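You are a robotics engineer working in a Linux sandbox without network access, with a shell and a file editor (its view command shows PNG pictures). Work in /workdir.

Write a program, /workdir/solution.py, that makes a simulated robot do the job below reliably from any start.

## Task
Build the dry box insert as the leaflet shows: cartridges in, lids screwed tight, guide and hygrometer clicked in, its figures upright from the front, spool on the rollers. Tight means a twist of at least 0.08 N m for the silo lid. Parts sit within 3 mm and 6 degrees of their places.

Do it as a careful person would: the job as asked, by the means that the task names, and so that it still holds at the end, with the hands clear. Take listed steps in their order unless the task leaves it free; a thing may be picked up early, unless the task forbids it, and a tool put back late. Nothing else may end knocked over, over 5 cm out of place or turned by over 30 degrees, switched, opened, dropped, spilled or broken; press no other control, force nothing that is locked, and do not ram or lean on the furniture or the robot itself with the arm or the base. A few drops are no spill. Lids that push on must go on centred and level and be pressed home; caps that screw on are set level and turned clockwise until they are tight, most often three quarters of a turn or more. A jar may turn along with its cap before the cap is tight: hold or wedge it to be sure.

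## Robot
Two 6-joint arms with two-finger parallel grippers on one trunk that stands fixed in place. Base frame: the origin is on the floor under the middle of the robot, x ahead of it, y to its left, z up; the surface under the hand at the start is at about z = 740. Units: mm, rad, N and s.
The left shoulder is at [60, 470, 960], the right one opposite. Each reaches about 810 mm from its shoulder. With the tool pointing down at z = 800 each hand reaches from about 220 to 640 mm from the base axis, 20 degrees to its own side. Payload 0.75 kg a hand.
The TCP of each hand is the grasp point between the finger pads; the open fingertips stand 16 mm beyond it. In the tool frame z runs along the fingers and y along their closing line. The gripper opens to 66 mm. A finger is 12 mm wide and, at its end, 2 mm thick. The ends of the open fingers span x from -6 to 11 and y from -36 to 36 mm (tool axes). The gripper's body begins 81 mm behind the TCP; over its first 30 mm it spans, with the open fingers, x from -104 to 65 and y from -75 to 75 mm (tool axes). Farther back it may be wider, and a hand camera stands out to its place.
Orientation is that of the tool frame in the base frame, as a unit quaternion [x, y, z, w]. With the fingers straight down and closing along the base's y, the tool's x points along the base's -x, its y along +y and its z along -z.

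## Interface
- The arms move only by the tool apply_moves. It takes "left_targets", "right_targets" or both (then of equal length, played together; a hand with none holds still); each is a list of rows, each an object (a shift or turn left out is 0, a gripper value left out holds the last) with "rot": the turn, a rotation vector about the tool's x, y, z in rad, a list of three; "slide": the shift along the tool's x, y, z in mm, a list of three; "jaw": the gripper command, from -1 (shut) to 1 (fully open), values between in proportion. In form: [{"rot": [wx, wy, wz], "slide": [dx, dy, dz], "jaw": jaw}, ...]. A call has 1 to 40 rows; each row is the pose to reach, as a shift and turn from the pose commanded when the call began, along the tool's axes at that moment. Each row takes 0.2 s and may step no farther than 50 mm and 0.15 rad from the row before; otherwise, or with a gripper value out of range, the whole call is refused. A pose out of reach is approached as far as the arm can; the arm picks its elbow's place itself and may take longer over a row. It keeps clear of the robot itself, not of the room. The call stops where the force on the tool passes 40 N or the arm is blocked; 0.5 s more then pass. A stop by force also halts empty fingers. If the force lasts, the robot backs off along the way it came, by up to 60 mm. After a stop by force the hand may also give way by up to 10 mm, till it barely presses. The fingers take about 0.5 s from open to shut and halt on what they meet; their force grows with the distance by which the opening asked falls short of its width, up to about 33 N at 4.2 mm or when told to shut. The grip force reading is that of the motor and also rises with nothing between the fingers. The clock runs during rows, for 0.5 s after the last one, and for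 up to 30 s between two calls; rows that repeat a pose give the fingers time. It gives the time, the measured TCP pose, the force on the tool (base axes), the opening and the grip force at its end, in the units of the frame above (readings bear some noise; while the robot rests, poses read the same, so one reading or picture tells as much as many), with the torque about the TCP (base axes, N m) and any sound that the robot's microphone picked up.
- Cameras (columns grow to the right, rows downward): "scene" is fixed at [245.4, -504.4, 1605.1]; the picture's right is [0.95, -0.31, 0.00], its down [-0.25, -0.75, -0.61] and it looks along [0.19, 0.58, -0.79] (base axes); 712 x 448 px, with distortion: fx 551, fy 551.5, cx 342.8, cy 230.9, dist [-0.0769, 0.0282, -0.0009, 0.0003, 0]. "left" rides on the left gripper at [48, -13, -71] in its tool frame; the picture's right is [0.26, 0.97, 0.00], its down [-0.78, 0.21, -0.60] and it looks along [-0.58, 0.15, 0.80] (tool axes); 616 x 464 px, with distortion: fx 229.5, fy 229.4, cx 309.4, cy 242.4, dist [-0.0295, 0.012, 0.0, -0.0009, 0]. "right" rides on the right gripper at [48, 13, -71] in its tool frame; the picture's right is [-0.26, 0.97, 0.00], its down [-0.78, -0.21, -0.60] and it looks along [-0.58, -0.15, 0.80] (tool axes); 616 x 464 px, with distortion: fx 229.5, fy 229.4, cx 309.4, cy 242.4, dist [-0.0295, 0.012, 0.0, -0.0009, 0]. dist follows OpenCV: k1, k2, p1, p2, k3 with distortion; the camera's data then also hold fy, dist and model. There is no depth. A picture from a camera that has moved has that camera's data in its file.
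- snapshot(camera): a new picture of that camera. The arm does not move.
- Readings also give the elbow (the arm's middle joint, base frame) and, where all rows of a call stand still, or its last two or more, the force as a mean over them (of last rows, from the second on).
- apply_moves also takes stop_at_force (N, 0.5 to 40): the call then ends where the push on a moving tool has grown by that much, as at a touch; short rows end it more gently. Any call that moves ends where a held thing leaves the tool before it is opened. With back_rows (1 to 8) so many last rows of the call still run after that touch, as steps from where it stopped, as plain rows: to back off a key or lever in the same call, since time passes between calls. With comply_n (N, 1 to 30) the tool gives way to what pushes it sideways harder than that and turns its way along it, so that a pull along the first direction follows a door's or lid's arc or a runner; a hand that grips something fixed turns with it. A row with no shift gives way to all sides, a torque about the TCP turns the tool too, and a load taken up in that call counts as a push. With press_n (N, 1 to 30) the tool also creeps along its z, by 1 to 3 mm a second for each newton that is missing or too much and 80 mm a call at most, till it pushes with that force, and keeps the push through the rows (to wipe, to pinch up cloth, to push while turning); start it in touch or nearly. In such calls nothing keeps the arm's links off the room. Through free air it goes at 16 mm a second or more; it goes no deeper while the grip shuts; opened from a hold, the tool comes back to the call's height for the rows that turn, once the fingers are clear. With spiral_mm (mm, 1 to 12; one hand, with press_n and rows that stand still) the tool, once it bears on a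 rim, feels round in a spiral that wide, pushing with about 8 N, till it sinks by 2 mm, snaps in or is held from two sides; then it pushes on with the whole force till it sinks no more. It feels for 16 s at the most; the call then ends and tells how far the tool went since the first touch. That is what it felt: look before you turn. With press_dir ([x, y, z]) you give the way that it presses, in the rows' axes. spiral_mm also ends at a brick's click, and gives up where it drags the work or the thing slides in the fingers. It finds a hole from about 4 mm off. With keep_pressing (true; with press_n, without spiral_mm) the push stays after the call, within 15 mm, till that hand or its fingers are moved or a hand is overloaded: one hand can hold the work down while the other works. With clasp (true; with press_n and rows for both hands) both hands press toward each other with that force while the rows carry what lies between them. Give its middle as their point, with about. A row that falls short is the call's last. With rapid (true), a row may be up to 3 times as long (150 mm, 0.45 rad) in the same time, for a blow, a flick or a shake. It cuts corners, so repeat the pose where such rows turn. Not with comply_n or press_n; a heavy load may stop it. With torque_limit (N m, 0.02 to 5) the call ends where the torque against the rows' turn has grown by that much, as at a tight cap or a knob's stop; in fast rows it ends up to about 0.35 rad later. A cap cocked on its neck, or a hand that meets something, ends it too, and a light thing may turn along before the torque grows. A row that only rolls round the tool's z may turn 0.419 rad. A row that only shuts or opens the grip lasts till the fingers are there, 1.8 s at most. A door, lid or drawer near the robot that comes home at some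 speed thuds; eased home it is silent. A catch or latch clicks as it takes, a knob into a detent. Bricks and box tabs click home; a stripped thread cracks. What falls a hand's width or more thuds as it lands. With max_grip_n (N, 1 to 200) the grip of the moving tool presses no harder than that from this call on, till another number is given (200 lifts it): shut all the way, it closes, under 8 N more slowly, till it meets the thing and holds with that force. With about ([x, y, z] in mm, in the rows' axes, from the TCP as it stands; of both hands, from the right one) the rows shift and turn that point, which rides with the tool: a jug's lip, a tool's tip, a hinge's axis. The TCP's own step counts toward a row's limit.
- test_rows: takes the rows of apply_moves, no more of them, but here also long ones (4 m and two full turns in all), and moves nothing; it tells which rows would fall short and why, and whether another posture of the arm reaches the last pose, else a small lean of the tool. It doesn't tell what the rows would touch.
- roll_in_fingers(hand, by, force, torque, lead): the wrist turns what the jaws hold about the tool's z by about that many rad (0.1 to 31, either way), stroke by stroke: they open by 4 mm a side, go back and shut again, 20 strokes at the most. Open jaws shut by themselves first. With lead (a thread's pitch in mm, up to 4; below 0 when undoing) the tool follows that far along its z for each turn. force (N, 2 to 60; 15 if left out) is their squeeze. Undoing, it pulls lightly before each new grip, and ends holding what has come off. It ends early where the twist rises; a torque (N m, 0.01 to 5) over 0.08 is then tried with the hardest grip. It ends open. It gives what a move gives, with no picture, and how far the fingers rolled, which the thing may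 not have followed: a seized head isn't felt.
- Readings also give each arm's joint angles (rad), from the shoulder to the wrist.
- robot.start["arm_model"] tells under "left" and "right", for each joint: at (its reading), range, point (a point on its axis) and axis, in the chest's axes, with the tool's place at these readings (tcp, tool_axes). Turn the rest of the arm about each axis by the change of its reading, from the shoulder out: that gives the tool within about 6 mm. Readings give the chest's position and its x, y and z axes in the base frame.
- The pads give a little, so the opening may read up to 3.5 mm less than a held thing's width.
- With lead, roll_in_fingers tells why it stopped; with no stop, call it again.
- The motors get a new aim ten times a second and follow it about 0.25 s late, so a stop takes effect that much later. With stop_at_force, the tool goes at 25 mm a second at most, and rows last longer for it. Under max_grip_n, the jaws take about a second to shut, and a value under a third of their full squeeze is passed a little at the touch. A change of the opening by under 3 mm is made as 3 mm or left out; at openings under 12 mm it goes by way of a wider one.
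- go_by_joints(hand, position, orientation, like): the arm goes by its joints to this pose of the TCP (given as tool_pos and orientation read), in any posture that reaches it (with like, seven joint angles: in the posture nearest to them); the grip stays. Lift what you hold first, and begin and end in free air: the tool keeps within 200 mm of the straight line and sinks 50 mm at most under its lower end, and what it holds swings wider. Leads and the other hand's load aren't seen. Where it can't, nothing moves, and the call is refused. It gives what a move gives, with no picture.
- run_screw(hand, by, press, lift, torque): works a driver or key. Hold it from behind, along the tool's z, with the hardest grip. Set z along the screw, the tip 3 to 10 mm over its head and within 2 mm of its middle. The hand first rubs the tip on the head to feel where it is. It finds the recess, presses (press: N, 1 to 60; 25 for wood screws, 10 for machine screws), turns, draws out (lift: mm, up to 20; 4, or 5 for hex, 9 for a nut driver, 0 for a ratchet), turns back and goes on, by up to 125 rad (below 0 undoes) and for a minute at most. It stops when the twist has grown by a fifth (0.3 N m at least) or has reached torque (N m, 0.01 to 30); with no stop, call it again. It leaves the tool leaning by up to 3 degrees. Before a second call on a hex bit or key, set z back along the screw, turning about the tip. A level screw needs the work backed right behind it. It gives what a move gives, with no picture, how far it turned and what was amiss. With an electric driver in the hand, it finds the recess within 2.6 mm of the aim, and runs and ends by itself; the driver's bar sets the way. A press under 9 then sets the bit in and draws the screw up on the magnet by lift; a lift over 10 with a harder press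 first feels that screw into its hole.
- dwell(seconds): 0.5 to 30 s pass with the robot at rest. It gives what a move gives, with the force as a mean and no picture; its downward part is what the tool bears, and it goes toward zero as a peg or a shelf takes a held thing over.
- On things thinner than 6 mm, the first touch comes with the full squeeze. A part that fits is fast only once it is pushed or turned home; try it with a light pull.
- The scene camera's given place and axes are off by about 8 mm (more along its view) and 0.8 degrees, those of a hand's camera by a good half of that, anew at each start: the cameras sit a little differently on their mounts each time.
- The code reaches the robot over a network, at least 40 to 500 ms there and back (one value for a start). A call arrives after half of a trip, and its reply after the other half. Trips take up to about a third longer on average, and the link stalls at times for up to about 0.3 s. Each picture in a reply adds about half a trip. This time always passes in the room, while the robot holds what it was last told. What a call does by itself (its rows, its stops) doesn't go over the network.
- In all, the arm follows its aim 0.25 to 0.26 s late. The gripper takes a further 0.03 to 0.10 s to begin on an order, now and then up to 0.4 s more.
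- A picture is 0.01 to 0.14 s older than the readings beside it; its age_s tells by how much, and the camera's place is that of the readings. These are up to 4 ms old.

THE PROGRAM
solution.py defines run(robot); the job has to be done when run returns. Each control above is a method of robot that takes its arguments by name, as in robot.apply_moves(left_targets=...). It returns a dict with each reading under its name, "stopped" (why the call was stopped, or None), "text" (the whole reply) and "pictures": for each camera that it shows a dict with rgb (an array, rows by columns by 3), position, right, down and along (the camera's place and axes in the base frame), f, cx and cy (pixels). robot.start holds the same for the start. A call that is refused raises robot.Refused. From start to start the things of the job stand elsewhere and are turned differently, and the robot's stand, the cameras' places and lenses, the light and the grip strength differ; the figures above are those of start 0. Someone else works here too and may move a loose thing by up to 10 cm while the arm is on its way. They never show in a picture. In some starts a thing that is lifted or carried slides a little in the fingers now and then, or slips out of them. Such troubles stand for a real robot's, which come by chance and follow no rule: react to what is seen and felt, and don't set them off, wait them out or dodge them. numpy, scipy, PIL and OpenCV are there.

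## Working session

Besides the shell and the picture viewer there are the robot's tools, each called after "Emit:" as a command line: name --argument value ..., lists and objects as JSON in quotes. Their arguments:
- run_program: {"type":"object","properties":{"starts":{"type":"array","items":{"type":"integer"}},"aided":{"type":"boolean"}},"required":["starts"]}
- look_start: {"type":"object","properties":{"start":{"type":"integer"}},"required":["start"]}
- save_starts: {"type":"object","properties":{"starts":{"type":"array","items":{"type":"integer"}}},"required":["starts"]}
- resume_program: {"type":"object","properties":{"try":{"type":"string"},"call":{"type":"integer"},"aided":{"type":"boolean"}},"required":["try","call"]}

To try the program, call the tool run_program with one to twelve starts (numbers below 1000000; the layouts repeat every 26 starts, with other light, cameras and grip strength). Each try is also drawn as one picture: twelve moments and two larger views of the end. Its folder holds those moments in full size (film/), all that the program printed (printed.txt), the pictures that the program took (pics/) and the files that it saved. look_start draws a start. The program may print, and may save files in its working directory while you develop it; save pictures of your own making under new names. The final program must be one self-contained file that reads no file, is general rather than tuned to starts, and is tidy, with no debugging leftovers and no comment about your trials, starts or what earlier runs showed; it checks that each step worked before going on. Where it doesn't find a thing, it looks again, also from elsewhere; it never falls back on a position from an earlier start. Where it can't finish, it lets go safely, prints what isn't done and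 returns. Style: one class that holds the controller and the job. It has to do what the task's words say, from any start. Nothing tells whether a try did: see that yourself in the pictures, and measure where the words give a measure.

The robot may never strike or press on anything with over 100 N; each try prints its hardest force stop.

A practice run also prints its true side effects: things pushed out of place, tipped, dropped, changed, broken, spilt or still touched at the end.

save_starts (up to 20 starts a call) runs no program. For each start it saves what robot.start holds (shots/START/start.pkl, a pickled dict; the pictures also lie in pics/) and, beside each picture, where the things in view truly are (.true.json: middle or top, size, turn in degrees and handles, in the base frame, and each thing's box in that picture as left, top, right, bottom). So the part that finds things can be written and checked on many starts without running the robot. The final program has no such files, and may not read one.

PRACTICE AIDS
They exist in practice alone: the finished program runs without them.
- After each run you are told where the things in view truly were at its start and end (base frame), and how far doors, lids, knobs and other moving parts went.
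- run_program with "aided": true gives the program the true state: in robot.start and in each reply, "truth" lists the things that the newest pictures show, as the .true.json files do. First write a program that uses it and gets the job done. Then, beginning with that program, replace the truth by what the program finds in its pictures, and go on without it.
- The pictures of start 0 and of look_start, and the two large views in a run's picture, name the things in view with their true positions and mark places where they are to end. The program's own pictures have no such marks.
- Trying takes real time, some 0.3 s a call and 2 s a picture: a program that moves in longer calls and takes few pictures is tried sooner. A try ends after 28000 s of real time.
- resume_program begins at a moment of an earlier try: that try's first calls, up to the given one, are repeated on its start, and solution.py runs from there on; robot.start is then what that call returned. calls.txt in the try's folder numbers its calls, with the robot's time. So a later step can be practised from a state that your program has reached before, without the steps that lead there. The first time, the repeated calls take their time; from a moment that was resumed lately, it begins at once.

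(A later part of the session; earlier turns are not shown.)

```bash
cd /workdir; cat src/a_geom.py src/b_shape.py src/c_fit.py
```

```text
from types import SimpleNamespace

import cv2
import numpy as np
from scipy.sparse import coo_matrix
from scipy.sparse.csgraph import dijkstra
from scipy.spatial import ConvexHull
from scipy.spatial.transform import Rotation

EX, EY, EZ = np.eye(3)


# ---------------------------------------------------------------- poses

def unit(v):
    v = np.asarray(v, float)
    return v / np.maximum(np.linalg.norm(v, axis=-1, keepdims=True), 1e-12)


def rot(vector):
    return cv2.Rodrigues(np.asarray(vector, float))[0]


def rot_vector(matrix):
    return Rotation.from_matrix(matrix).as_rotvec()


def pose(position=(0, 0, 0), axes=None):
    m = np.eye(4)
    m[:3, 3] = position
    if axes is not None:
        m[:3, :3] = axes
    return m


def flat(x, y, z, yaw=0.0):
    return pose((x, y, z), rot(EZ * yaw))


def inverse(m):
    return pose(-m[:3, :3].T @ m[:3, 3], m[:3, :3].T)


def carry(m, points):
    return np.asarray(points, float) @ m[:3, :3].T + m[:3, 3]


def nudge(step):
    """The pose of a small step: a shift (mm) and a rotation vector."""
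    return pose(step[:3], rot(step[3:]))


def gap(a, b):
    """The step from pose a to pose b, in a's axes."""
    d = inverse(a) @ b
    return np.r_[d[:3, 3], rot_vector(d[:3, :3])]


def wrap(angle):
    return (angle + np.pi) % (2 * np.pi) - np.pi


def heading(v):
    return float(np.arctan2(v[1], v[0]))


def level(yaw):
    return np.array([np.cos(yaw), np.sin(yaw), 0.0])


def between(a, b):
    """The smallest rotation that turns direction a into direction b."""
    axis = np.cross(a, b)
    return rot(unit(axis) * np.arctan2(np.linalg.norm(axis), np.dot(a, b)))


# ---------------------------------------------------------------- shapes
# A shape is a dict. Its "edges" are rows of: a point, the normals of the two faces that meet there,
# and two colour weights. The first weight is high on the part where the edge is an outline, the
# second is high on the first face where both faces show. "tubes" and "blocks" are its solids.

NONE = np.zeros(3)
LIGHT = np.ones(3) / 3
BLUISH = np.array([-0.7, 0.0, 0.7])
PALE = np.array([0.0, 0.0, 1.0])
ORANGE = np.array([1.0, -1.0, -0.1])
BLUE = np.array([-0.8, -0.2, 1.0])
PURPLE = np.array([0.4, -1.0, 0.6])
GREEN = np.array([-1.0, 1.1, -0.1])


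def edge_rows(points, first, second, outline, crease):
    points = np.asarray(points, float)
    return np.hstack([np.broadcast_to(np.asarray(v, float), points.shape)
                      for v in (points, first, second, outline, crease)])


def line(a, b, count, first, second, outline=NONE, crease=NONE):
    along = (np.arange(count)[:, None] + 0.5) / count
    return edge_rows(np.add(a, along * np.subtract(b, a)), first, second, outline, crease)


def arc(centre, radius, count, up=1, out=1, outline=NONE, crease=NONE, span=(0, 360)):
    angle = np.radians(span[0] + (span[1] - span[0]) * (np.arange(count) + 0.5) / count)
    radial = np.c_[np.cos(angle), np.sin(angle), np.zeros(count)]
    return edge_rows(np.add(centre, radius * radial), EZ * up, radial * out, outline, crease)


def oblong(x0, x1, y0, y1, z, counts, out=1, outline=NONE, crease=NONE):
    sides = (((x0, y0), (x1, y0), -EY), ((x1, y0), (x1, y1), EX),
             ((x1, y1), (x0, y1), EY), ((x0, y1), (x0, y0), -EX))
    return np.vstack([line((*a, z), (*b, z), counts[k % 2], EZ, normal * out, outline, crease)
                      for k, (a, b, normal) in enumerate(sides)])


def turned(rows, place):
    axes = place[:3, :3].T
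    return np.hstack([carry(place, rows[:, :3]), rows[:, 3:6] @ axes, rows[:, 6:9] @ axes, rows[:, 9:]])


def block(xs, ys, zs):
    return np.array([(x, y, z) for x in xs for y in ys for z in zs], float)


def shape(edges, tubes=(), blocks=(), sides=()):
    """tubes: (x, y, bore radius, radius, bottom, top), along z; blocks: corners of convex solids;
    sides: (x, y, radius, bottom, top, count, weight) of cylinders whose outline is to be used."""
    hulls = [np.unique(ConvexHull(b).equations.round(6), axis=0) for b in blocks]
    most = max([len(h) for h in hulls], default=1)
    planes = np.array([np.resize(h, (most, 4)) for h in hulls]).reshape(-1, most, 4)
    return {"edges": np.vstack(edges), "tubes": np.array(tubes, float).reshape(-1, 6),
            "blocks": list(blocks), "planes": planes, "sides": sides}


def edges_from(form, eye):
    """The shape's edge rows, with the outlines of its cylinders as seen from the eye."""
    rows = [form["edges"]]
    for x, y, radius, z0, z1, count, weight in form["sides"]:
        to_eye = eye[:2] - (x, y)
        spread = np.arccos(min(radius / max(np.linalg.norm(to_eye), 1e-6), 1.0))
        for side in (-1, 1):
            out = level(heading(to_eye) + side * spread)
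            foot = np.array([x, y, 0.0]) + radius * out
            facing = side * np.cross(out, EZ)
            rows.append(line(foot + z0 * EZ, foot + z1 * EZ, count, facing, out, weight, weight))
    return np.vstack(rows)


def distance_to(form, points):
    """How far each point is, at least, from the shape's solids."""
    gaps = [np.full(len(points), np.inf)]
    if len(form["planes"]):
        gaps.append((np.einsum("nk,bpk->nbp", points, form["planes"][..., :3]) + form["planes"][..., 3]).max(2).min(1))
    for x, y, _, radius, z0, z1 in form["tubes"]:
        gaps.append(np.max([np.hypot(*(points[:, :2] - (x, y)).T) - radius, z0 - points[:, 2], points[:, 2] - z1], 0))
    return np.min(gaps, 0)


def hidden(form, eye, points, swell=-0.3):
    """Which points lie behind the shape's solids (grown by swell), seen from the eye."""
    way = points - eye
    out = np.zeros(len(points), bool)
    with np.errstate(divide="ignore", invalid="ignore"):
        if len(form["planes"]):
            normals = form["planes"][..., :3]
            start = normals @ eye + form["planes"][..., 3] - swell
            rate = np.einsum("nk,bpk->nbp", way, normals)
            at = -start / np.where(np.abs(rate) < 1e-9, 1e-9, rate)
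            enter = np.where(rate < -1e-9, at, 0).max(2)
            leave = np.where(rate < -1e-9, 1, at).min(2)
            out |= (np.maximum(enter, 0) < np.minimum(leave, 1)).any(1)
        for x, y, bore, radius, z0, z1 in form["tubes"]:
            ends = (np.array([[z0 - swell], [z1 + swell]]) - eye[2]) / way[:, 2]
            off = eye[:2] - (x, y)
            a, b = (way[:, :2] ** 2).sum(1), way[:, :2] @ off
            root = np.sqrt(b * b - a * (off @ off - (radius + swell) ** 2))
            enter = np.maximum(np.maximum(ends.min(0), 0), (-b - root) / a)
            leave = np.minimum(np.minimum(ends.max(0), 1), (-b + root) / a)
            widest = np.maximum(*[a * t * t + 2 * b * t + off @ off for t in (enter, leave)])
            out |= (enter < leave) & (widest > max(bore - swell, 0) ** 2 * (bore > 0))
    return out


# ---------------------------------------------------------------- pictures

def project(view, points):
    """Pixels of points given in the camera's axes."""
    z = np.maximum(points[..., 2], 1e-3)
    x, y = points[..., 0] / z, points[..., 1] / z
    k1, k2, p1, p2, k3 = view["dist"]
    r = np.minimum(x * x + y * y, 3.5)
    gain = 1 + r * (k1 + r * (k2 + r * k3))
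    return np.stack([view["f"] * (x * gain + 2 * p1 * x * y + p2 * (r + 2 * x * x)) + view["cx"],
                     view["fy"] * (y * gain + p1 * (r + 2 * y * y) + 2 * p2 * x * y) + view["cy"]], -1)


def sight(view, pixels):
    """Directions, in the camera's axes, in which pixels look."""
    matrix = np.array([[view["f"], 0, view["cx"]], [0, view["fy"], view["cy"]], [0, 0, 1.0]])
    plain = cv2.undistortPoints(np.asarray(pixels, float).reshape(-1, 1, 2), matrix, view["dist"])
    return np.c_[plain.reshape(-1, 2), np.ones(len(plain))]


def sample(image, pixels):
    grid = pixels.astype(np.float32).reshape(len(pixels), -1, 2)
    values = cv2.remap(image, grid[..., 0], grid[..., 1], cv2.INTER_LINEAR, borderMode=cv2.BORDER_REPLICATE)
    return values.reshape(pixels.shape[:-1] + image.shape[2:])


def make_view(picture):
    axes = np.array([picture["right"], picture["down"], picture["along"]], float).T
    left, _, right = np.linalg.svd(axes)
    view = {key: float(picture[key]) for key in ("f", "fy", "cx", "cy")}
    view.update(dist=np.array(picture["dist"], float), given=pose(picture["position"], left @ right), cover=[],
                image=cv2.GaussianBlur(np.asarray(picture["rgb"], np.float32), (0, 0), 0.6))
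    return view


def shown_edges(view, form, place, cover=(), border=3):
    """The edges of a shape at a place (camera's axes) that show: their row numbers, points,
    directions along them and toward their high side, and colour weights."""
    eye = inverse(place)[:3, 3]
    rows = edges_from(form, eye)
    points, first, second = rows[:, :3], rows[:, 3:6], rows[:, 6:9]
    look = unit(eye - points)
    face1, face2 = (first * look).sum(1), (second * look).sum(1)
    weights = np.where(((face1 > 0) & (face2 > 0))[:, None], rows[:, 12:], rows[:, 9:12])
    high = np.where((face1 > 0)[:, None], -second, -first)
    seen = carry(place, points)
    pixels = project(view, seen)
    size = view["image"].shape[1::-1]
    keep = (np.maximum(face1, face2) > 0.06) & weights.any(1) & (seen[:, 2] > 10)
    keep &= (pixels > border).all(1) & (pixels < np.subtract(size, border + 1)).all(1)
    index = np.flatnonzero(keep)
    index = index[~hidden(form, eye, points[index])]
    for other, other_place, swell in [*view["cover"], *cover]:
        back = inverse(other_place)
        index = index[~hidden(other, back[:3, 3], carry(back, seen[index]), swell)]
    return index, points[index], np.cross(first, second)[index], high[index], weights[index]


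def edge_normals(view, place, points, along, high):
    pixels = project(view, carry(place, points))
    tangent = unit(project(view, carry(place, points + 0.1 * along)) - pixels)
    normal = np.c_[-tangent[:, 1], tangent[:, 0]]
    side = ((project(view, carry(place, points + 0.1 * high)) - pixels) * normal).sum(1)
    return pixels, normal * np.where(side < 0, -1, 1)[:, None]


def seek_edges(view, pixels, normal, weights, reach):
    """For each edge point, the offset along its normal of the likeliest step in colour, and its height."""
    offsets = np.arange(-reach - 1.5, reach + 1.6, 0.5)
    tangent = np.c_[-normal[:, 1], normal[:, 0]]
    grid = (pixels[:, None, None] + offsets[:, None, None] * normal[:, None, None]
            + np.array([-1.0, 0.0, 1.0])[:, None] * tangent[:, None, None])
    profile = np.einsum("nosc,nc->no", sample(view["image"], grid), weights) / 3
    slope = (profile[:, 4:] + profile[:, 3:-1] - profile[:, 1:-3] - profile[:, :-4]) / 3
    offsets = offsets[2:-2]
    middle = slope[:, 1:-1]
    peaks = np.where((middle >= slope[:, :-2]) & (middle > slope[:, 2:]), np.maximum(middle, 0), 0)
    best = (np.sqrt(peaks) * np.exp(-0.5 * (offsets[1:-1] / reach) ** 2)).argmax(1)
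    row = np.arange(len(best))
    before, top, after = slope[row, best], slope[row, best + 1], slope[row, best + 2]
    shift = np.clip(0.5 * (before - after) / np.minimum(before - 2 * top + after, -1e-6), -1, 1)
    return offsets[best + 1] + 0.5 * shift, peaks[row, best]


def pixel_rates(view, place, points, normal):
    """How far each edge point moves along its normal for a small step of the shape, in its own axes."""
    seen = carry(place, points)
    slant = np.c_[normal, -(normal * seen[:, :2]).sum(1) / seen[:, 2]] * (view["f"] / seen[:, 2:])
    slant = slant @ place[:3, :3]
    return np.c_[slant, np.cross(points, slant)]


def fit_shape(view, form, start, doubt, cover=(), reaches=(8, 6, 4, 3, 2, 2), prior=None):
    """Draws a shape onto the picture's edges. doubt holds the deviations (mm, rad; in the shape's axes)
    of the prior place, or their covariance. Gives a dict: place, the share and count of the shown
    edge points that were met, and the information that they hold on a step of the shape."""
    doubt = np.asarray(doubt, float)
    stiffness = np.linalg.inv(doubt) if doubt.ndim == 2 else np.diag(1 / doubt ** 2)
    prior = start if prior is None else prior
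    place = start
    for reach in reaches:
        _, points, along, high, weights = shown_edges(view, form, place, cover)
        if len(points) < 8:
            return {"place": start, "share": 0.0, "count": 0, "shown": len(points), "info": np.zeros((6, 6))}
        pixels, normal = edge_normals(view, place, points, along, high)
        offset, height = seek_edges(view, pixels, normal, weights, reach)
        found = pixels + offset[:, None] * normal
        trust = np.clip((height - 1.0) / 5.0, 0, 1)
        for scale in (0.5 * reach, 0.3 * reach, 0.2 * reach):
            miss = ((found - project(view, carry(place, points))) * normal).sum(1)
            weight = trust / (1 + (miss / max(scale, 0.6)) ** 2) ** 2
            rates = pixel_rates(view, place, points, normal)
            info = rates.T @ (rates * weight[:, None])
            place = place @ nudge(np.linalg.solve(info + stiffness,
                                                  rates.T @ (weight * miss) + stiffness @ gap(place, prior)))
    met = (np.abs(miss) < 1.0) & (height > 2.0)
    return {"place": place, "share": float(met.mean()), "count": int(met.sum()), "shown": len(met), "info": info}


def slide_shape(view, form, place, reach, cover=()):
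    """Coarse search: turns the place about the camera to where, within reach pixels, the edges agree best."""
    _, points, along, high, weights = shown_edges(view, form, place, cover)
    if len(points) < 8:
        return place, 0.0
    pick = slice(None, None, max(1, len(points) // 200))
    pixels, normal = edge_normals(view, place, points[pick], along[pick], high[pick])
    if "soft" not in view:
        view["soft"] = cv2.GaussianBlur(view["image"], (0, 0), 1.2)
    steps = np.arange(-reach, reach + 1, 2.0)
    shifts = np.stack(np.meshgrid(steps, steps), -1).reshape(-1, 2)
    at = pixels[:, None] + shifts
    rise = sample(view["soft"], at + 1.5 * normal[:, None]) - sample(view["soft"], at - 1.5 * normal[:, None])
    score = np.tanh(np.einsum("nsc,nc->ns", rise, weights[pick]) / 15).mean(0)
    best = (score - 0.03 * (shifts ** 2).sum(1) / reach ** 2).argmax()
    a, b = unit(sight(view, [pixels.mean(0), pixels.mean(0) + shifts[best]]))
    return pose(axes=between(a, b)) @ place, float(score[best])
```

```bash
cd /workdir; cat src/d_parts.py src/e_arm.py src/f_plan.py src/g_kinds.py
```

```text
# ---------------------------------------------------------------- the parts, in mm
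# The chassis has its origin on the table between the silos, the guide's socket toward -x and its
# front toward -y. Round parts have their axis along z.

SILO_X, SILO_TOP, PLATE_TOP = 99.0, 44.0, 4.0
RING_Y, RING_TOP = -68.0, 12.0
SOCKET_X, SOCKET_TOP = -146.0, 17.0
POCKET_X, POCKET_TOP = 40.0, 27.1
# The corners of a finger in the tool's axes, with y counted from its gripping face, and the point that grips.
FINGER = np.array([(-0.94, -0.58, 16), (8.44, -0.48, 16), (8.44, 1.63, 16), (-21, 4.89, -40), (15.95, 16.37, -20),
                   (19, 3, -20), (-27, 7, -60), (-20, 45, -60), (30, 7, -50), (27, 45, -45), (21, 22, -22)])
PAD = np.array([3.0, 0.0, 8.0])


def chassis_shape():
    edges, tubes = [], []
    blocks = [block((-157, 120), (-42, 42), (0, PLATE_TOP)), block((-28, 28), (-94, 0), (0, PLATE_TOP))]
    straights = [((-149, 41.9), (112, 41.9), EY, 70), ((-149, -41.9), (-58, -41.9), -EY, 26),
                 ((58, -41.9), (112, -41.9), -EY, 16), ((-160, -31), (-160, 31), -EX, 20),
                 ((123, -31), (123, 31), EX, 20), ((-28, -48), (-28, -87), -EX, 12),
                 ((28, -48), (28, -87), EX, 12), ((-19, -96), (19, -96), -EY, 12)]
    corners = [(112.2, 31.1, 10.8, 0), (-149.2, 31.1, 10.8, 90), (-149.2, -31.1, 10.8, 180),
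               (112.2, -31.1, 10.8, 270), (-19.3, -87.3, 8.7, 180), (19.3, -87.3, 8.7, 270)]
    for z, up, outline, crease in ((4.3, 1, BLUISH, LIGHT), (0, -1, -LIGHT, NONE)):
        edges += [line((*a, z), (*b, z), n, EZ * up, out, outline, crease) for a, b, out, n in straights]
        edges += [arc((x, y, z), r, 5, up, 1, outline, crease, (a, a + 90)) for x, y, r, a in corners]
    for side in (-1, 1):
        rim = (side * SILO_X, 0, 43.8)
        edges += [arc(rim, 15.35, 48, 1, -1, LIGHT, LIGHT), arc(rim, 18.5, 48, 1, 1, PALE, LIGHT)]
        tubes.append((side * SILO_X, 0, 15.35, 19.5, 0, 43.8))
        for end in (-1, 1):
            walls = [((-16, 16), (38.9, 41), (12, 1)), ((-16, -13.7), (29.2, 38.9), (1, 3)),
                     ((13.7, 16), (29.2, 38.9), (1, 3))]
            for xs, ys, counts in walls:
                xs, ys = np.add(xs, side * POCKET_X), sorted(np.multiply(ys, end))
                edges.append(oblong(*xs, *ys, POCKET_TOP, counts, 1, LIGHT, LIGHT))
                blocks.append(block(xs, ys, (0, POCKET_TOP)))
        blocks += [block((SOCKET_X + side * 6.3, SOCKET_X + side * 9.4), (-13.4, 13.4), (0, 15.4)),
                   block((SOCKET_X - 9.4, SOCKET_X + 9.4), (side * 10.3, side * 13.4), (0, 15.4))]
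    edges += [arc((0, RING_Y, RING_TOP), 22.24, 60, 1, -1, LIGHT, LIGHT),
              arc((0, RING_Y, RING_TOP), 24.44, 60, 1, 1, LIGHT, LIGHT),
              oblong(SOCKET_X - 9.4, SOCKET_X + 9.4, -13.4, 13.4, SOCKET_TOP, (7, 10), 1, LIGHT, LIGHT),
              oblong(SOCKET_X - 6.3, SOCKET_X + 6.3, -10.3, 10.3, 15.4, (6, 9), -1, LIGHT, LIGHT)]
    tubes.append((0, RING_Y, 22.2, 24.4, 0, RING_TOP))
    return shape(edges, tubes, blocks)


def cartridge_shape():
    return shape([arc((0, 0, 54), 14.5, 48, 1, 1, PALE), arc((0, 0, 49.8), 14.05, 48, -1, 1, -ORANGE),
                  arc((0, 0, 4.7), 14.25, 48, -1, 1, ORANGE)],
                 [(0, 0, 0, 13.8, 0, 49.8), (0, 0, 0, 14.5, 49.8, 54)], sides=[(0, 0, 14.35, 6, 49, 20, ORANGE)])


def lid_shape():
    return shape([arc((0, 0, 27.2), 22.3, 72, 1, 1, BLUE, LIGHT / 2), arc((0, 0, 1), 22.6, 72, -1, 1, BLUE)],
                 [(0, 0, 0, 22.3, 1, 27.2)], sides=[(0, 0, 22.8, 2, 25, 12, BLUE)])


def hygrometer_shape():
    return shape([arc((0, 0, 19.7), 20.3, 60, 1, 1, -LIGHT), arc((0, 0, 0), 20.25, 60, -1, 1, -LIGHT),
                  oblong(-16, 16, -9, 9, 20, (20, 12), 1, LIGHT, LIGHT)],
                 [(0, 0, 0, 20.2, 0, 19.6)], sides=[(0, 0, 20.5, 1, 19, 10, -LIGHT)])


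def roller_shape():
    edges, tubes, sides = [], [(0, 0, 0, 11, -35.8, 35.8)], [(0, 0, 11.15, -24.5, 24.5, 24, PALE)]
    for end in (-1, 1):
        edges += [arc((0, 0, end * 27.9), 15.1, 48, end, 1, PALE), arc((0, 0, end * 25.5), 15.1, 48, -end, 1, PALE),
                  arc((0, 0, end * 36), 8.1, 24, end, 1, -LIGHT, -LIGHT), arc((0, 0, end * 36), 10.8, 36, end, 1, LIGHT)]
        flange = sorted((end * 25.5, end * 27.9))
        tubes.append((0, 0, 0, 15.1, *flange))
        sides.append((0, 0, 15.1, *flange, 2, PALE))
    return shape(edges, tubes, sides=sides)


def spool_shape():
    edges, tubes = [], [(0, 0, 26, 59.3, -22.15, 22.15)]
    for end in (-1, 1):
        edges += [arc((0, 0, end * 22.15), 70.1, 120, end, 1, -LIGHT), arc((0, 0, end * 19.2), 70.1, 120, -end, 1, -LIGHT),
                  arc((0, 0, end * 22.3), 47.6, 72, end, 1, LIGHT, LIGHT),
                  arc((0, 0, end * 22.3), 33.75, 60, end, -1, LIGHT, LIGHT),
                  arc((0, 0, end * 18.7), 60.3, 90, end, 1, PURPLE, PURPLE)]
        tubes.append((0, 0, 26, 70.1, *sorted((end * 19.2, end * 22.15))))
    return shape(edges, tubes, sides=[(0, 0, 60.3, -19.2, 19.2, 12, PURPLE)])


def guide_shape():
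    edges, corners = [], [block((-5.94, 5.94), (-9.75, 9.75), (0,))]
    for side in (-1, 1):
        face = pose((side * 5.94, 0, 72.25), [[0, 0, side], [side, 0, 0], [0, 1, 0]])
        edges += [turned(arc((0, 0, 0), 9.75, 16, 1, 1, GREEN, NONE, (0, 180)), face),
                  turned(arc((0, -0.5, 0.6), 5, 18, 1, 1, ORANGE / 2, ORANGE / 2), face)]
        edges += [line((side * 5.94, y * 9.75, 22), (side * 5.94, y * 9.75, 72.25), 24, side * EX, y * EY, GREEN)
                  for y in (-1, 1)]
    for angle in np.radians(np.arange(0, 181, 20)):
        before, out, after = (rot(EX * (angle + step)) @ EY for step in (-0.175, 0, 0.175))
        ends = [72.25 * EZ + 9.75 * out + x * EX for x in (-5.94, 5.94)]
        edges.append(line(*ends, 6, before, after, GREEN))
        corners.append(ends)
    return shape(edges, blocks=[np.vstack(corners)])


def fingers_shape(opening):
    """Both fingers, in the tool's axes."""
    edges, blocks = [], []
    for side in (-1, 1):
        p = (FINGER + (0, opening / 2, 0)) * (1, side, 1)
        for a, b, count, faces in ((p[0], p[3], 40, (-side * EY, -EX)), (p[0], p[1], 8, (-side * EY, EZ)),
                                   (p[2], 0.2 * p[2] + 0.8 * p[4], 32, (EX, side * EY + EZ))):
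            along = unit(b - a)
            edges.append(line(a, b, count, *[unit(n - along * (along @ n)) for n in faces], -LIGHT, -LIGHT))
        blocks.append(p)
    return shape(edges), shape([np.zeros((0, 15))], blocks=blocks)


def hand_points(opening):
    """Points on the outside of the gripper, in the tool's axes."""
    slices = [(16, -1, 8.5, 2), (4, -5, 12, 7), (-8, -9, 15, 12), (-20, -13, 20, 20), (-33, -18, 24, 33),
              (-45, -22, 28, 43), (-62, -27, 30, 43)]
    finger = np.vstack([block((x0, (x0 + x1) / 2, x1), (0, y / 2, y), (z,)) for z, x0, x1, y in slices])
    finger = finger + (0, opening / 2, 0)
    return np.vstack([finger, finger * (1, -1, 1), block((-30, 0, 30), np.linspace(-75, 75, 7), (-81, -111)),
                      block(np.linspace(-104, 65, 8), (-35, 0, 35), (-81, -115, -150)),
                      block((-35, 0, 35), (-35, 0, 35), (-190, -230))])


SHAPES = {"chassis": chassis_shape, "roller": roller_shape, "cartridge": cartridge_shape, "lid": lid_shape,
          "hygrometer": hygrometer_shape, "guide": guide_shape, "spool": spool_shape}


# ---------------------------------------------------------------- the arms

TABLE = 740.0
HANDS = ("left", "right")
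JOINTS = [0, 1, 3, 4, 5, 6]
DOWN = np.diag([-1.0, 1.0, -1.0])
# Friction makes a joint rest short of its aim: reading minus aim after moving up (first row) or down.
LAG = np.array([[-2.5, -7.0, -8.0, -3.0, -2.0, -2.0], [2.5, 24.0, 7.0, 2.0, 5.0, 4.0]]) / 1000
STIFFNESS = np.array([270.0, 270, 250, 120, 145, 100])
REACH = 592.0
JOINT_MARGINS = np.array([0.1, 0.015, 0.1, 0.2, 0.12, 0.2])
# What the readings don't tell of an arm: offsets of its joints, a shift of its base, a step at its tool.
ARM_DOUBT = np.array([0.02, 0.012, 0.012, 0.06, 0.02, 0.04, 1.5, 1.5, 3, 0.8, 0.8, 0.8, 0.004, 0.004, 0.004])


def pointing(yaw, pitch=0.0, lean=0.0):
    """Tool axes with the fingers down and the camera looking toward yaw; then the fingers are
    tipped that way by pitch, and to the left of it by lean."""
    return rot(EZ * yaw) @ rot(-EY * pitch) @ rot(EX * lean) @ DOWN


def make_arm(model, chest):
    left, _, right = np.linalg.svd(np.array(model["tool_axes"], float).T)
    return SimpleNamespace(at=np.array(model["at"])[JOINTS], limits=np.array(model["range"])[JOINTS].T,
                           points=carry(chest, np.array(model["point"])[JOINTS]),
                           axes=unit(np.array(model["axis"])[JOINTS]) @ chest[:3, :3].T,
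                           tool=chest @ pose(model["tcp"], left @ right))


def forward(arm, joints):
    """The tool's pose at these joint angles, and how it moves (shift, turn) with each of them."""
    turn, shift, points, axes = np.eye(3), np.zeros(3), [], []
    for point, axis, angle in zip(arm.points, arm.axes, joints - arm.at):
        points.append(turn @ point + shift)
        axes.append(turn @ axis)
        turn = turn @ rot(axis * angle)
        shift = points[-1] - turn @ point
    tool = pose(shift, turn) @ arm.tool
    return tool, np.hstack([np.cross(axes, tool[:3, 3] - points), axes]).T


def angle_about(axis, a, b):
    return np.arctan2(np.linalg.det([axis, a, b]), a @ b - (a @ axis) * (b @ axis))


def wrist_reach(arm, tool):
    """From the shoulder to the wrist, with the tool at this pose."""
    return tool[..., :3, 3] - np.linalg.norm(arm.tool[:3, 3] - arm.points[4]) * tool[..., :3, 2] - arm.points[1]


def backward(arm, tool):
    """Joint angles that bring the tool to a pose, or as near as the arm's length allows,
    with the elbow up and the forearm twisted the least."""
    upper, fore = arm.points[2] - arm.points[1], arm.points[4] - arm.points[2]
    a, b = np.linalg.norm(upper), np.linalg.norm(fore)
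    reach = wrist_reach(arm, tool)
    bend = np.arccos(np.clip((reach @ reach - a * a - b * b) / (2 * a * b), -1, 0.98))
    turns = [angle_about(arm.axes[0], upper + fore, reach), 0, bend - angle_about(arm.axes[2], upper, fore)]
    swung = rot(arm.axes[0] * turns[0])
    turns[1] = angle_about(arm.axes[1], upper + rot(arm.axes[2] * turns[2]) @ fore, swung.T @ reach)
    rest = (swung @ rot(arm.axes[1] * turns[1]) @ rot(arm.axes[2] * turns[2])).T @ tool[:3, :3] @ arm.tool[:3, :3].T
    twist_axis, pitch_axis, roll_axis = arm.axes[3:]
    pitch = np.arccos(np.clip(unit(fore) @ rest @ arm.tool[:3, 2], -1, 1))
    ways = []
    for sign in (1, -1):
        tip = sign * pitch - angle_about(pitch_axis, fore, arm.tool[:3, 2])
        tipped = rot(pitch_axis * tip)
        twist = angle_about(twist_axis, tipped @ roll_axis, rest @ roll_axis)
        roll = angle_about(roll_axis, pitch_axis, (rot(twist_axis * twist) @ tipped).T @ rest @ pitch_axis)
        ways.append(wrap(arm.at + (*turns, twist, tip, roll)))
    return min(ways, key=lambda joints: abs(joints[3]))


def true_tool(arm, joints, errors):
    return pose(errors[6:9]) @ forward(arm, joints + errors[:6])[0] @ nudge(errors[9:])


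def joints_for(arm, tool, errors):
    plain = pose(-errors[6:9]) @ tool @ inverse(nudge(errors[9:]))
    return backward(arm, plain @ inverse(forward(arm, backward(arm, plain))[0]) @ plain) - errors[:6]


# ---------------------------------------------------------------- where the chassis can stand

def chassis_gaps(stands, discs):
    """For rows of x, y and yaw: how far the chassis' plate keeps from discs (x, y, radius) and
    from the ends of the room that it has on the table."""
    x, y, yaw = stands.T
    cos, sin = np.cos(yaw), np.sin(yaw)
    corners = np.array([x + u * cos - v * sin
                        for u, v in ((-158, -40), (-158, 40), (121, -40), (121, 40), (-26, -94), (26, -94))])
    gaps = [corners.min(0) - 195, 720 - corners.max(0)]
    for cx, cy, radius in discs:
        u, v = (cx - x) * cos + (cy - y) * sin, (cy - y) * cos - (cx - x) * sin
        for middle_u, middle_v, half_u, half_v in ((-18.5, 0, 141.5, 42), (0, -48, 28, 48)):
            du, dv = np.abs(u - middle_u) - half_u, np.abs(v - middle_v) - half_v
            gaps.append(np.hypot(np.maximum(du, 0), np.maximum(dv, 0)) + np.minimum(np.maximum(du, dv), 0) - radius)
    return np.min(gaps, 0)


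def stand_poses(stands):
    places = np.tile(np.eye(4), (len(stands), 1, 1))
    places[:, :3, :3] = Rotation.from_rotvec(stands[:, 2:] * EZ).as_matrix()
    places[:, :3, 3] = np.c_[stands[:, :2], np.full(len(stands), TABLE)]
    return places


def spare_reach(arm, tools):
    """How much of the arm's length is left at these tool poses. The wrist has to keep off the robot's
    stand, and the fingers must not point back at the shoulder."""
    reach = wrist_reach(arm, tools)
    wrist = reach + arm.points[1]
    outward = (unit(reach[..., :2]) * tools[..., :2, 2]).sum(-1)
    return np.min([REACH - np.linalg.norm(reach, axis=-1), 200 * (outward + 0.12),
                   np.maximum(wrist[..., 0] - 290, wrist[..., 2] - 910)], 0)


def cheapest_way(start, toll, price):
    """The way of the chassis over a grid of x, y and yaw to the stand with the least price plus
    cost of getting there. toll and price are functions of rows of stands."""
    steps = np.array([15.0, 15.0, np.radians(10)])
    lows, highs = np.minimum((230, -300), start[:2]), np.maximum((640, 260), start[:2])
    before, after = (np.ceil(np.abs(end - start[:2]) / steps[:2]).astype(int) for end in (lows, highs))
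    size = (*(before + after + 1), 36)
    cells = np.indices(size).reshape(3, -1).T
    stands = start + (cells - (*before, 0)) * steps
    tolls, links = toll(stands), []
    for move in np.indices((3, 3, 3)).reshape(3, -1).T[14:] - 1:
        other = cells + move
        inside = np.flatnonzero(((other >= 0) & (other < size))[:, :2].all(1))
        other = np.ravel_multi_index(other[inside].T, size, mode="wrap")
        links.append((np.linalg.norm(move * (15, 15, 20)) * (tolls[inside] + tolls[other]) / 2, inside, other))
    lengths, inside, other = (np.concatenate(part) for part in zip(*links))
    costs, came_from = dijkstra(coo_matrix((lengths, (inside, other)), (len(cells),) * 2), directed=False,
                                indices=np.ravel_multi_index((*before, 0), size), return_predecessors=True)
    way = [int(np.argmin(costs + price(stands)))]
    while came_from[way[-1]] >= 0:
        way.append(came_from[way[-1]])
    way = stands[way[::-1]]
    way[:, 2] = np.unwrap(way[:, 2])
    way[1:-1] = (way[:-2] + 2 * way[1:-1] + way[2:]) / 4
    return way


# ---------------------------------------------------------------- what goes where
# For each kind of part, in the leaflet's order: its seats in the chassis, the height above a seat from
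# which it is lowered, its width in the grip, how far the fingers open for it, and its radius on the table.

AXLE = np.array([[0.0, 1, 0], [0, 0, 1], [1, 0, 0]])
KINDS = {
    "roller": SimpleNamespace(seats=[pose((x, 0, 20), AXLE) for x in (-POCKET_X, POCKET_X)],
                              drop=32, width=22.3, wide=40, radius=38, weight=0.3),
    "cartridge": SimpleNamespace(seats=[pose((x, 0, PLATE_TOP)) for x in (-SILO_X, SILO_X)],
                                 drop=55, width=28.7, wide=52, radius=15, weight=0.3),
    "lid": SimpleNamespace(seats=[pose((x, 0, 36)) for x in (-SILO_X, SILO_X)],
                           drop=38, width=46.5, wide=66, radius=24, weight=0.2),
    "hygrometer": SimpleNamespace(seats=[pose((0, RING_Y, PLATE_TOP))],
                                  drop=24, width=41, wide=62, radius=21, weight=0.2),
    "guide": SimpleNamespace(seats=[pose((SOCKET_X, 0, PLATE_TOP))],
                             drop=28, width=19.5, wide=40, radius=12, weight=0.2),
    "spool": SimpleNamespace(seats=[pose((0, 0, 91), AXLE)], drop=30, width=42, wide=62, radius=72, weight=2.8),
}
GRIP_HEIGHTS = {"cartridge": 48.0, "lid": 18.0, "hygrometer": 18.0, "guide": 58.0}


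def twins(kind):
    """The turns of a part that leave it as it is, as far as the job goes."""
    if kind == "hygrometer":
        return [np.eye(4)]
    spins = [flat(0, 0, 0, angle) for angle in np.radians(np.arange(0, 360, 180 if kind == "guide" else 10))]
    return spins + [pose(axes=rot(EX * np.pi)) @ spin for spin in spins if kind in ("roller", "spool")]


def grasps(kind, place):
    """Tool poses that grip a part at this place, each with a cost."""
    centre, out = place[:3, 3], []
    if kind == "spool":
        for yaw in heading(place[:3, 2]) + np.array([0, np.pi]):
            for skew in np.radians([0, -8, 8, -16, 16]):
                for roll in (-np.pi / 2, np.pi / 2):
                    axes = pointing(yaw + skew, np.pi / 2) @ rot(EZ * roll)
                    out.append((pose(centre + 46 * EZ - 4 * level(yaw), axes) @ pose((-PAD[0], 0, 0)), 60 * abs(skew)))
    elif kind == "roller":
        for yaw in heading(place[:3, 2]) + np.array([0, np.pi]):
            for lean in np.radians([0, -10, 10, -20, 20, -30, 30]):
                out.append((pose(centre, pointing(yaw, 0, lean)) @ pose(-PAD), 10 * abs(lean)))
    else:
        yaws = heading(place[:3, 0]) + np.radians(np.arange(0, 360, 180 if kind == "guide" else 15))
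        for yaw in yaws:
            for pitch in np.radians([0, 10, 20, 30, 40]):
                out.append((pose(centre + EZ * GRIP_HEIGHTS[kind], pointing(yaw, pitch)) @ pose(-PAD),
                            (20 + 10 * pitch) * (pitch > 0)))
    return out
```

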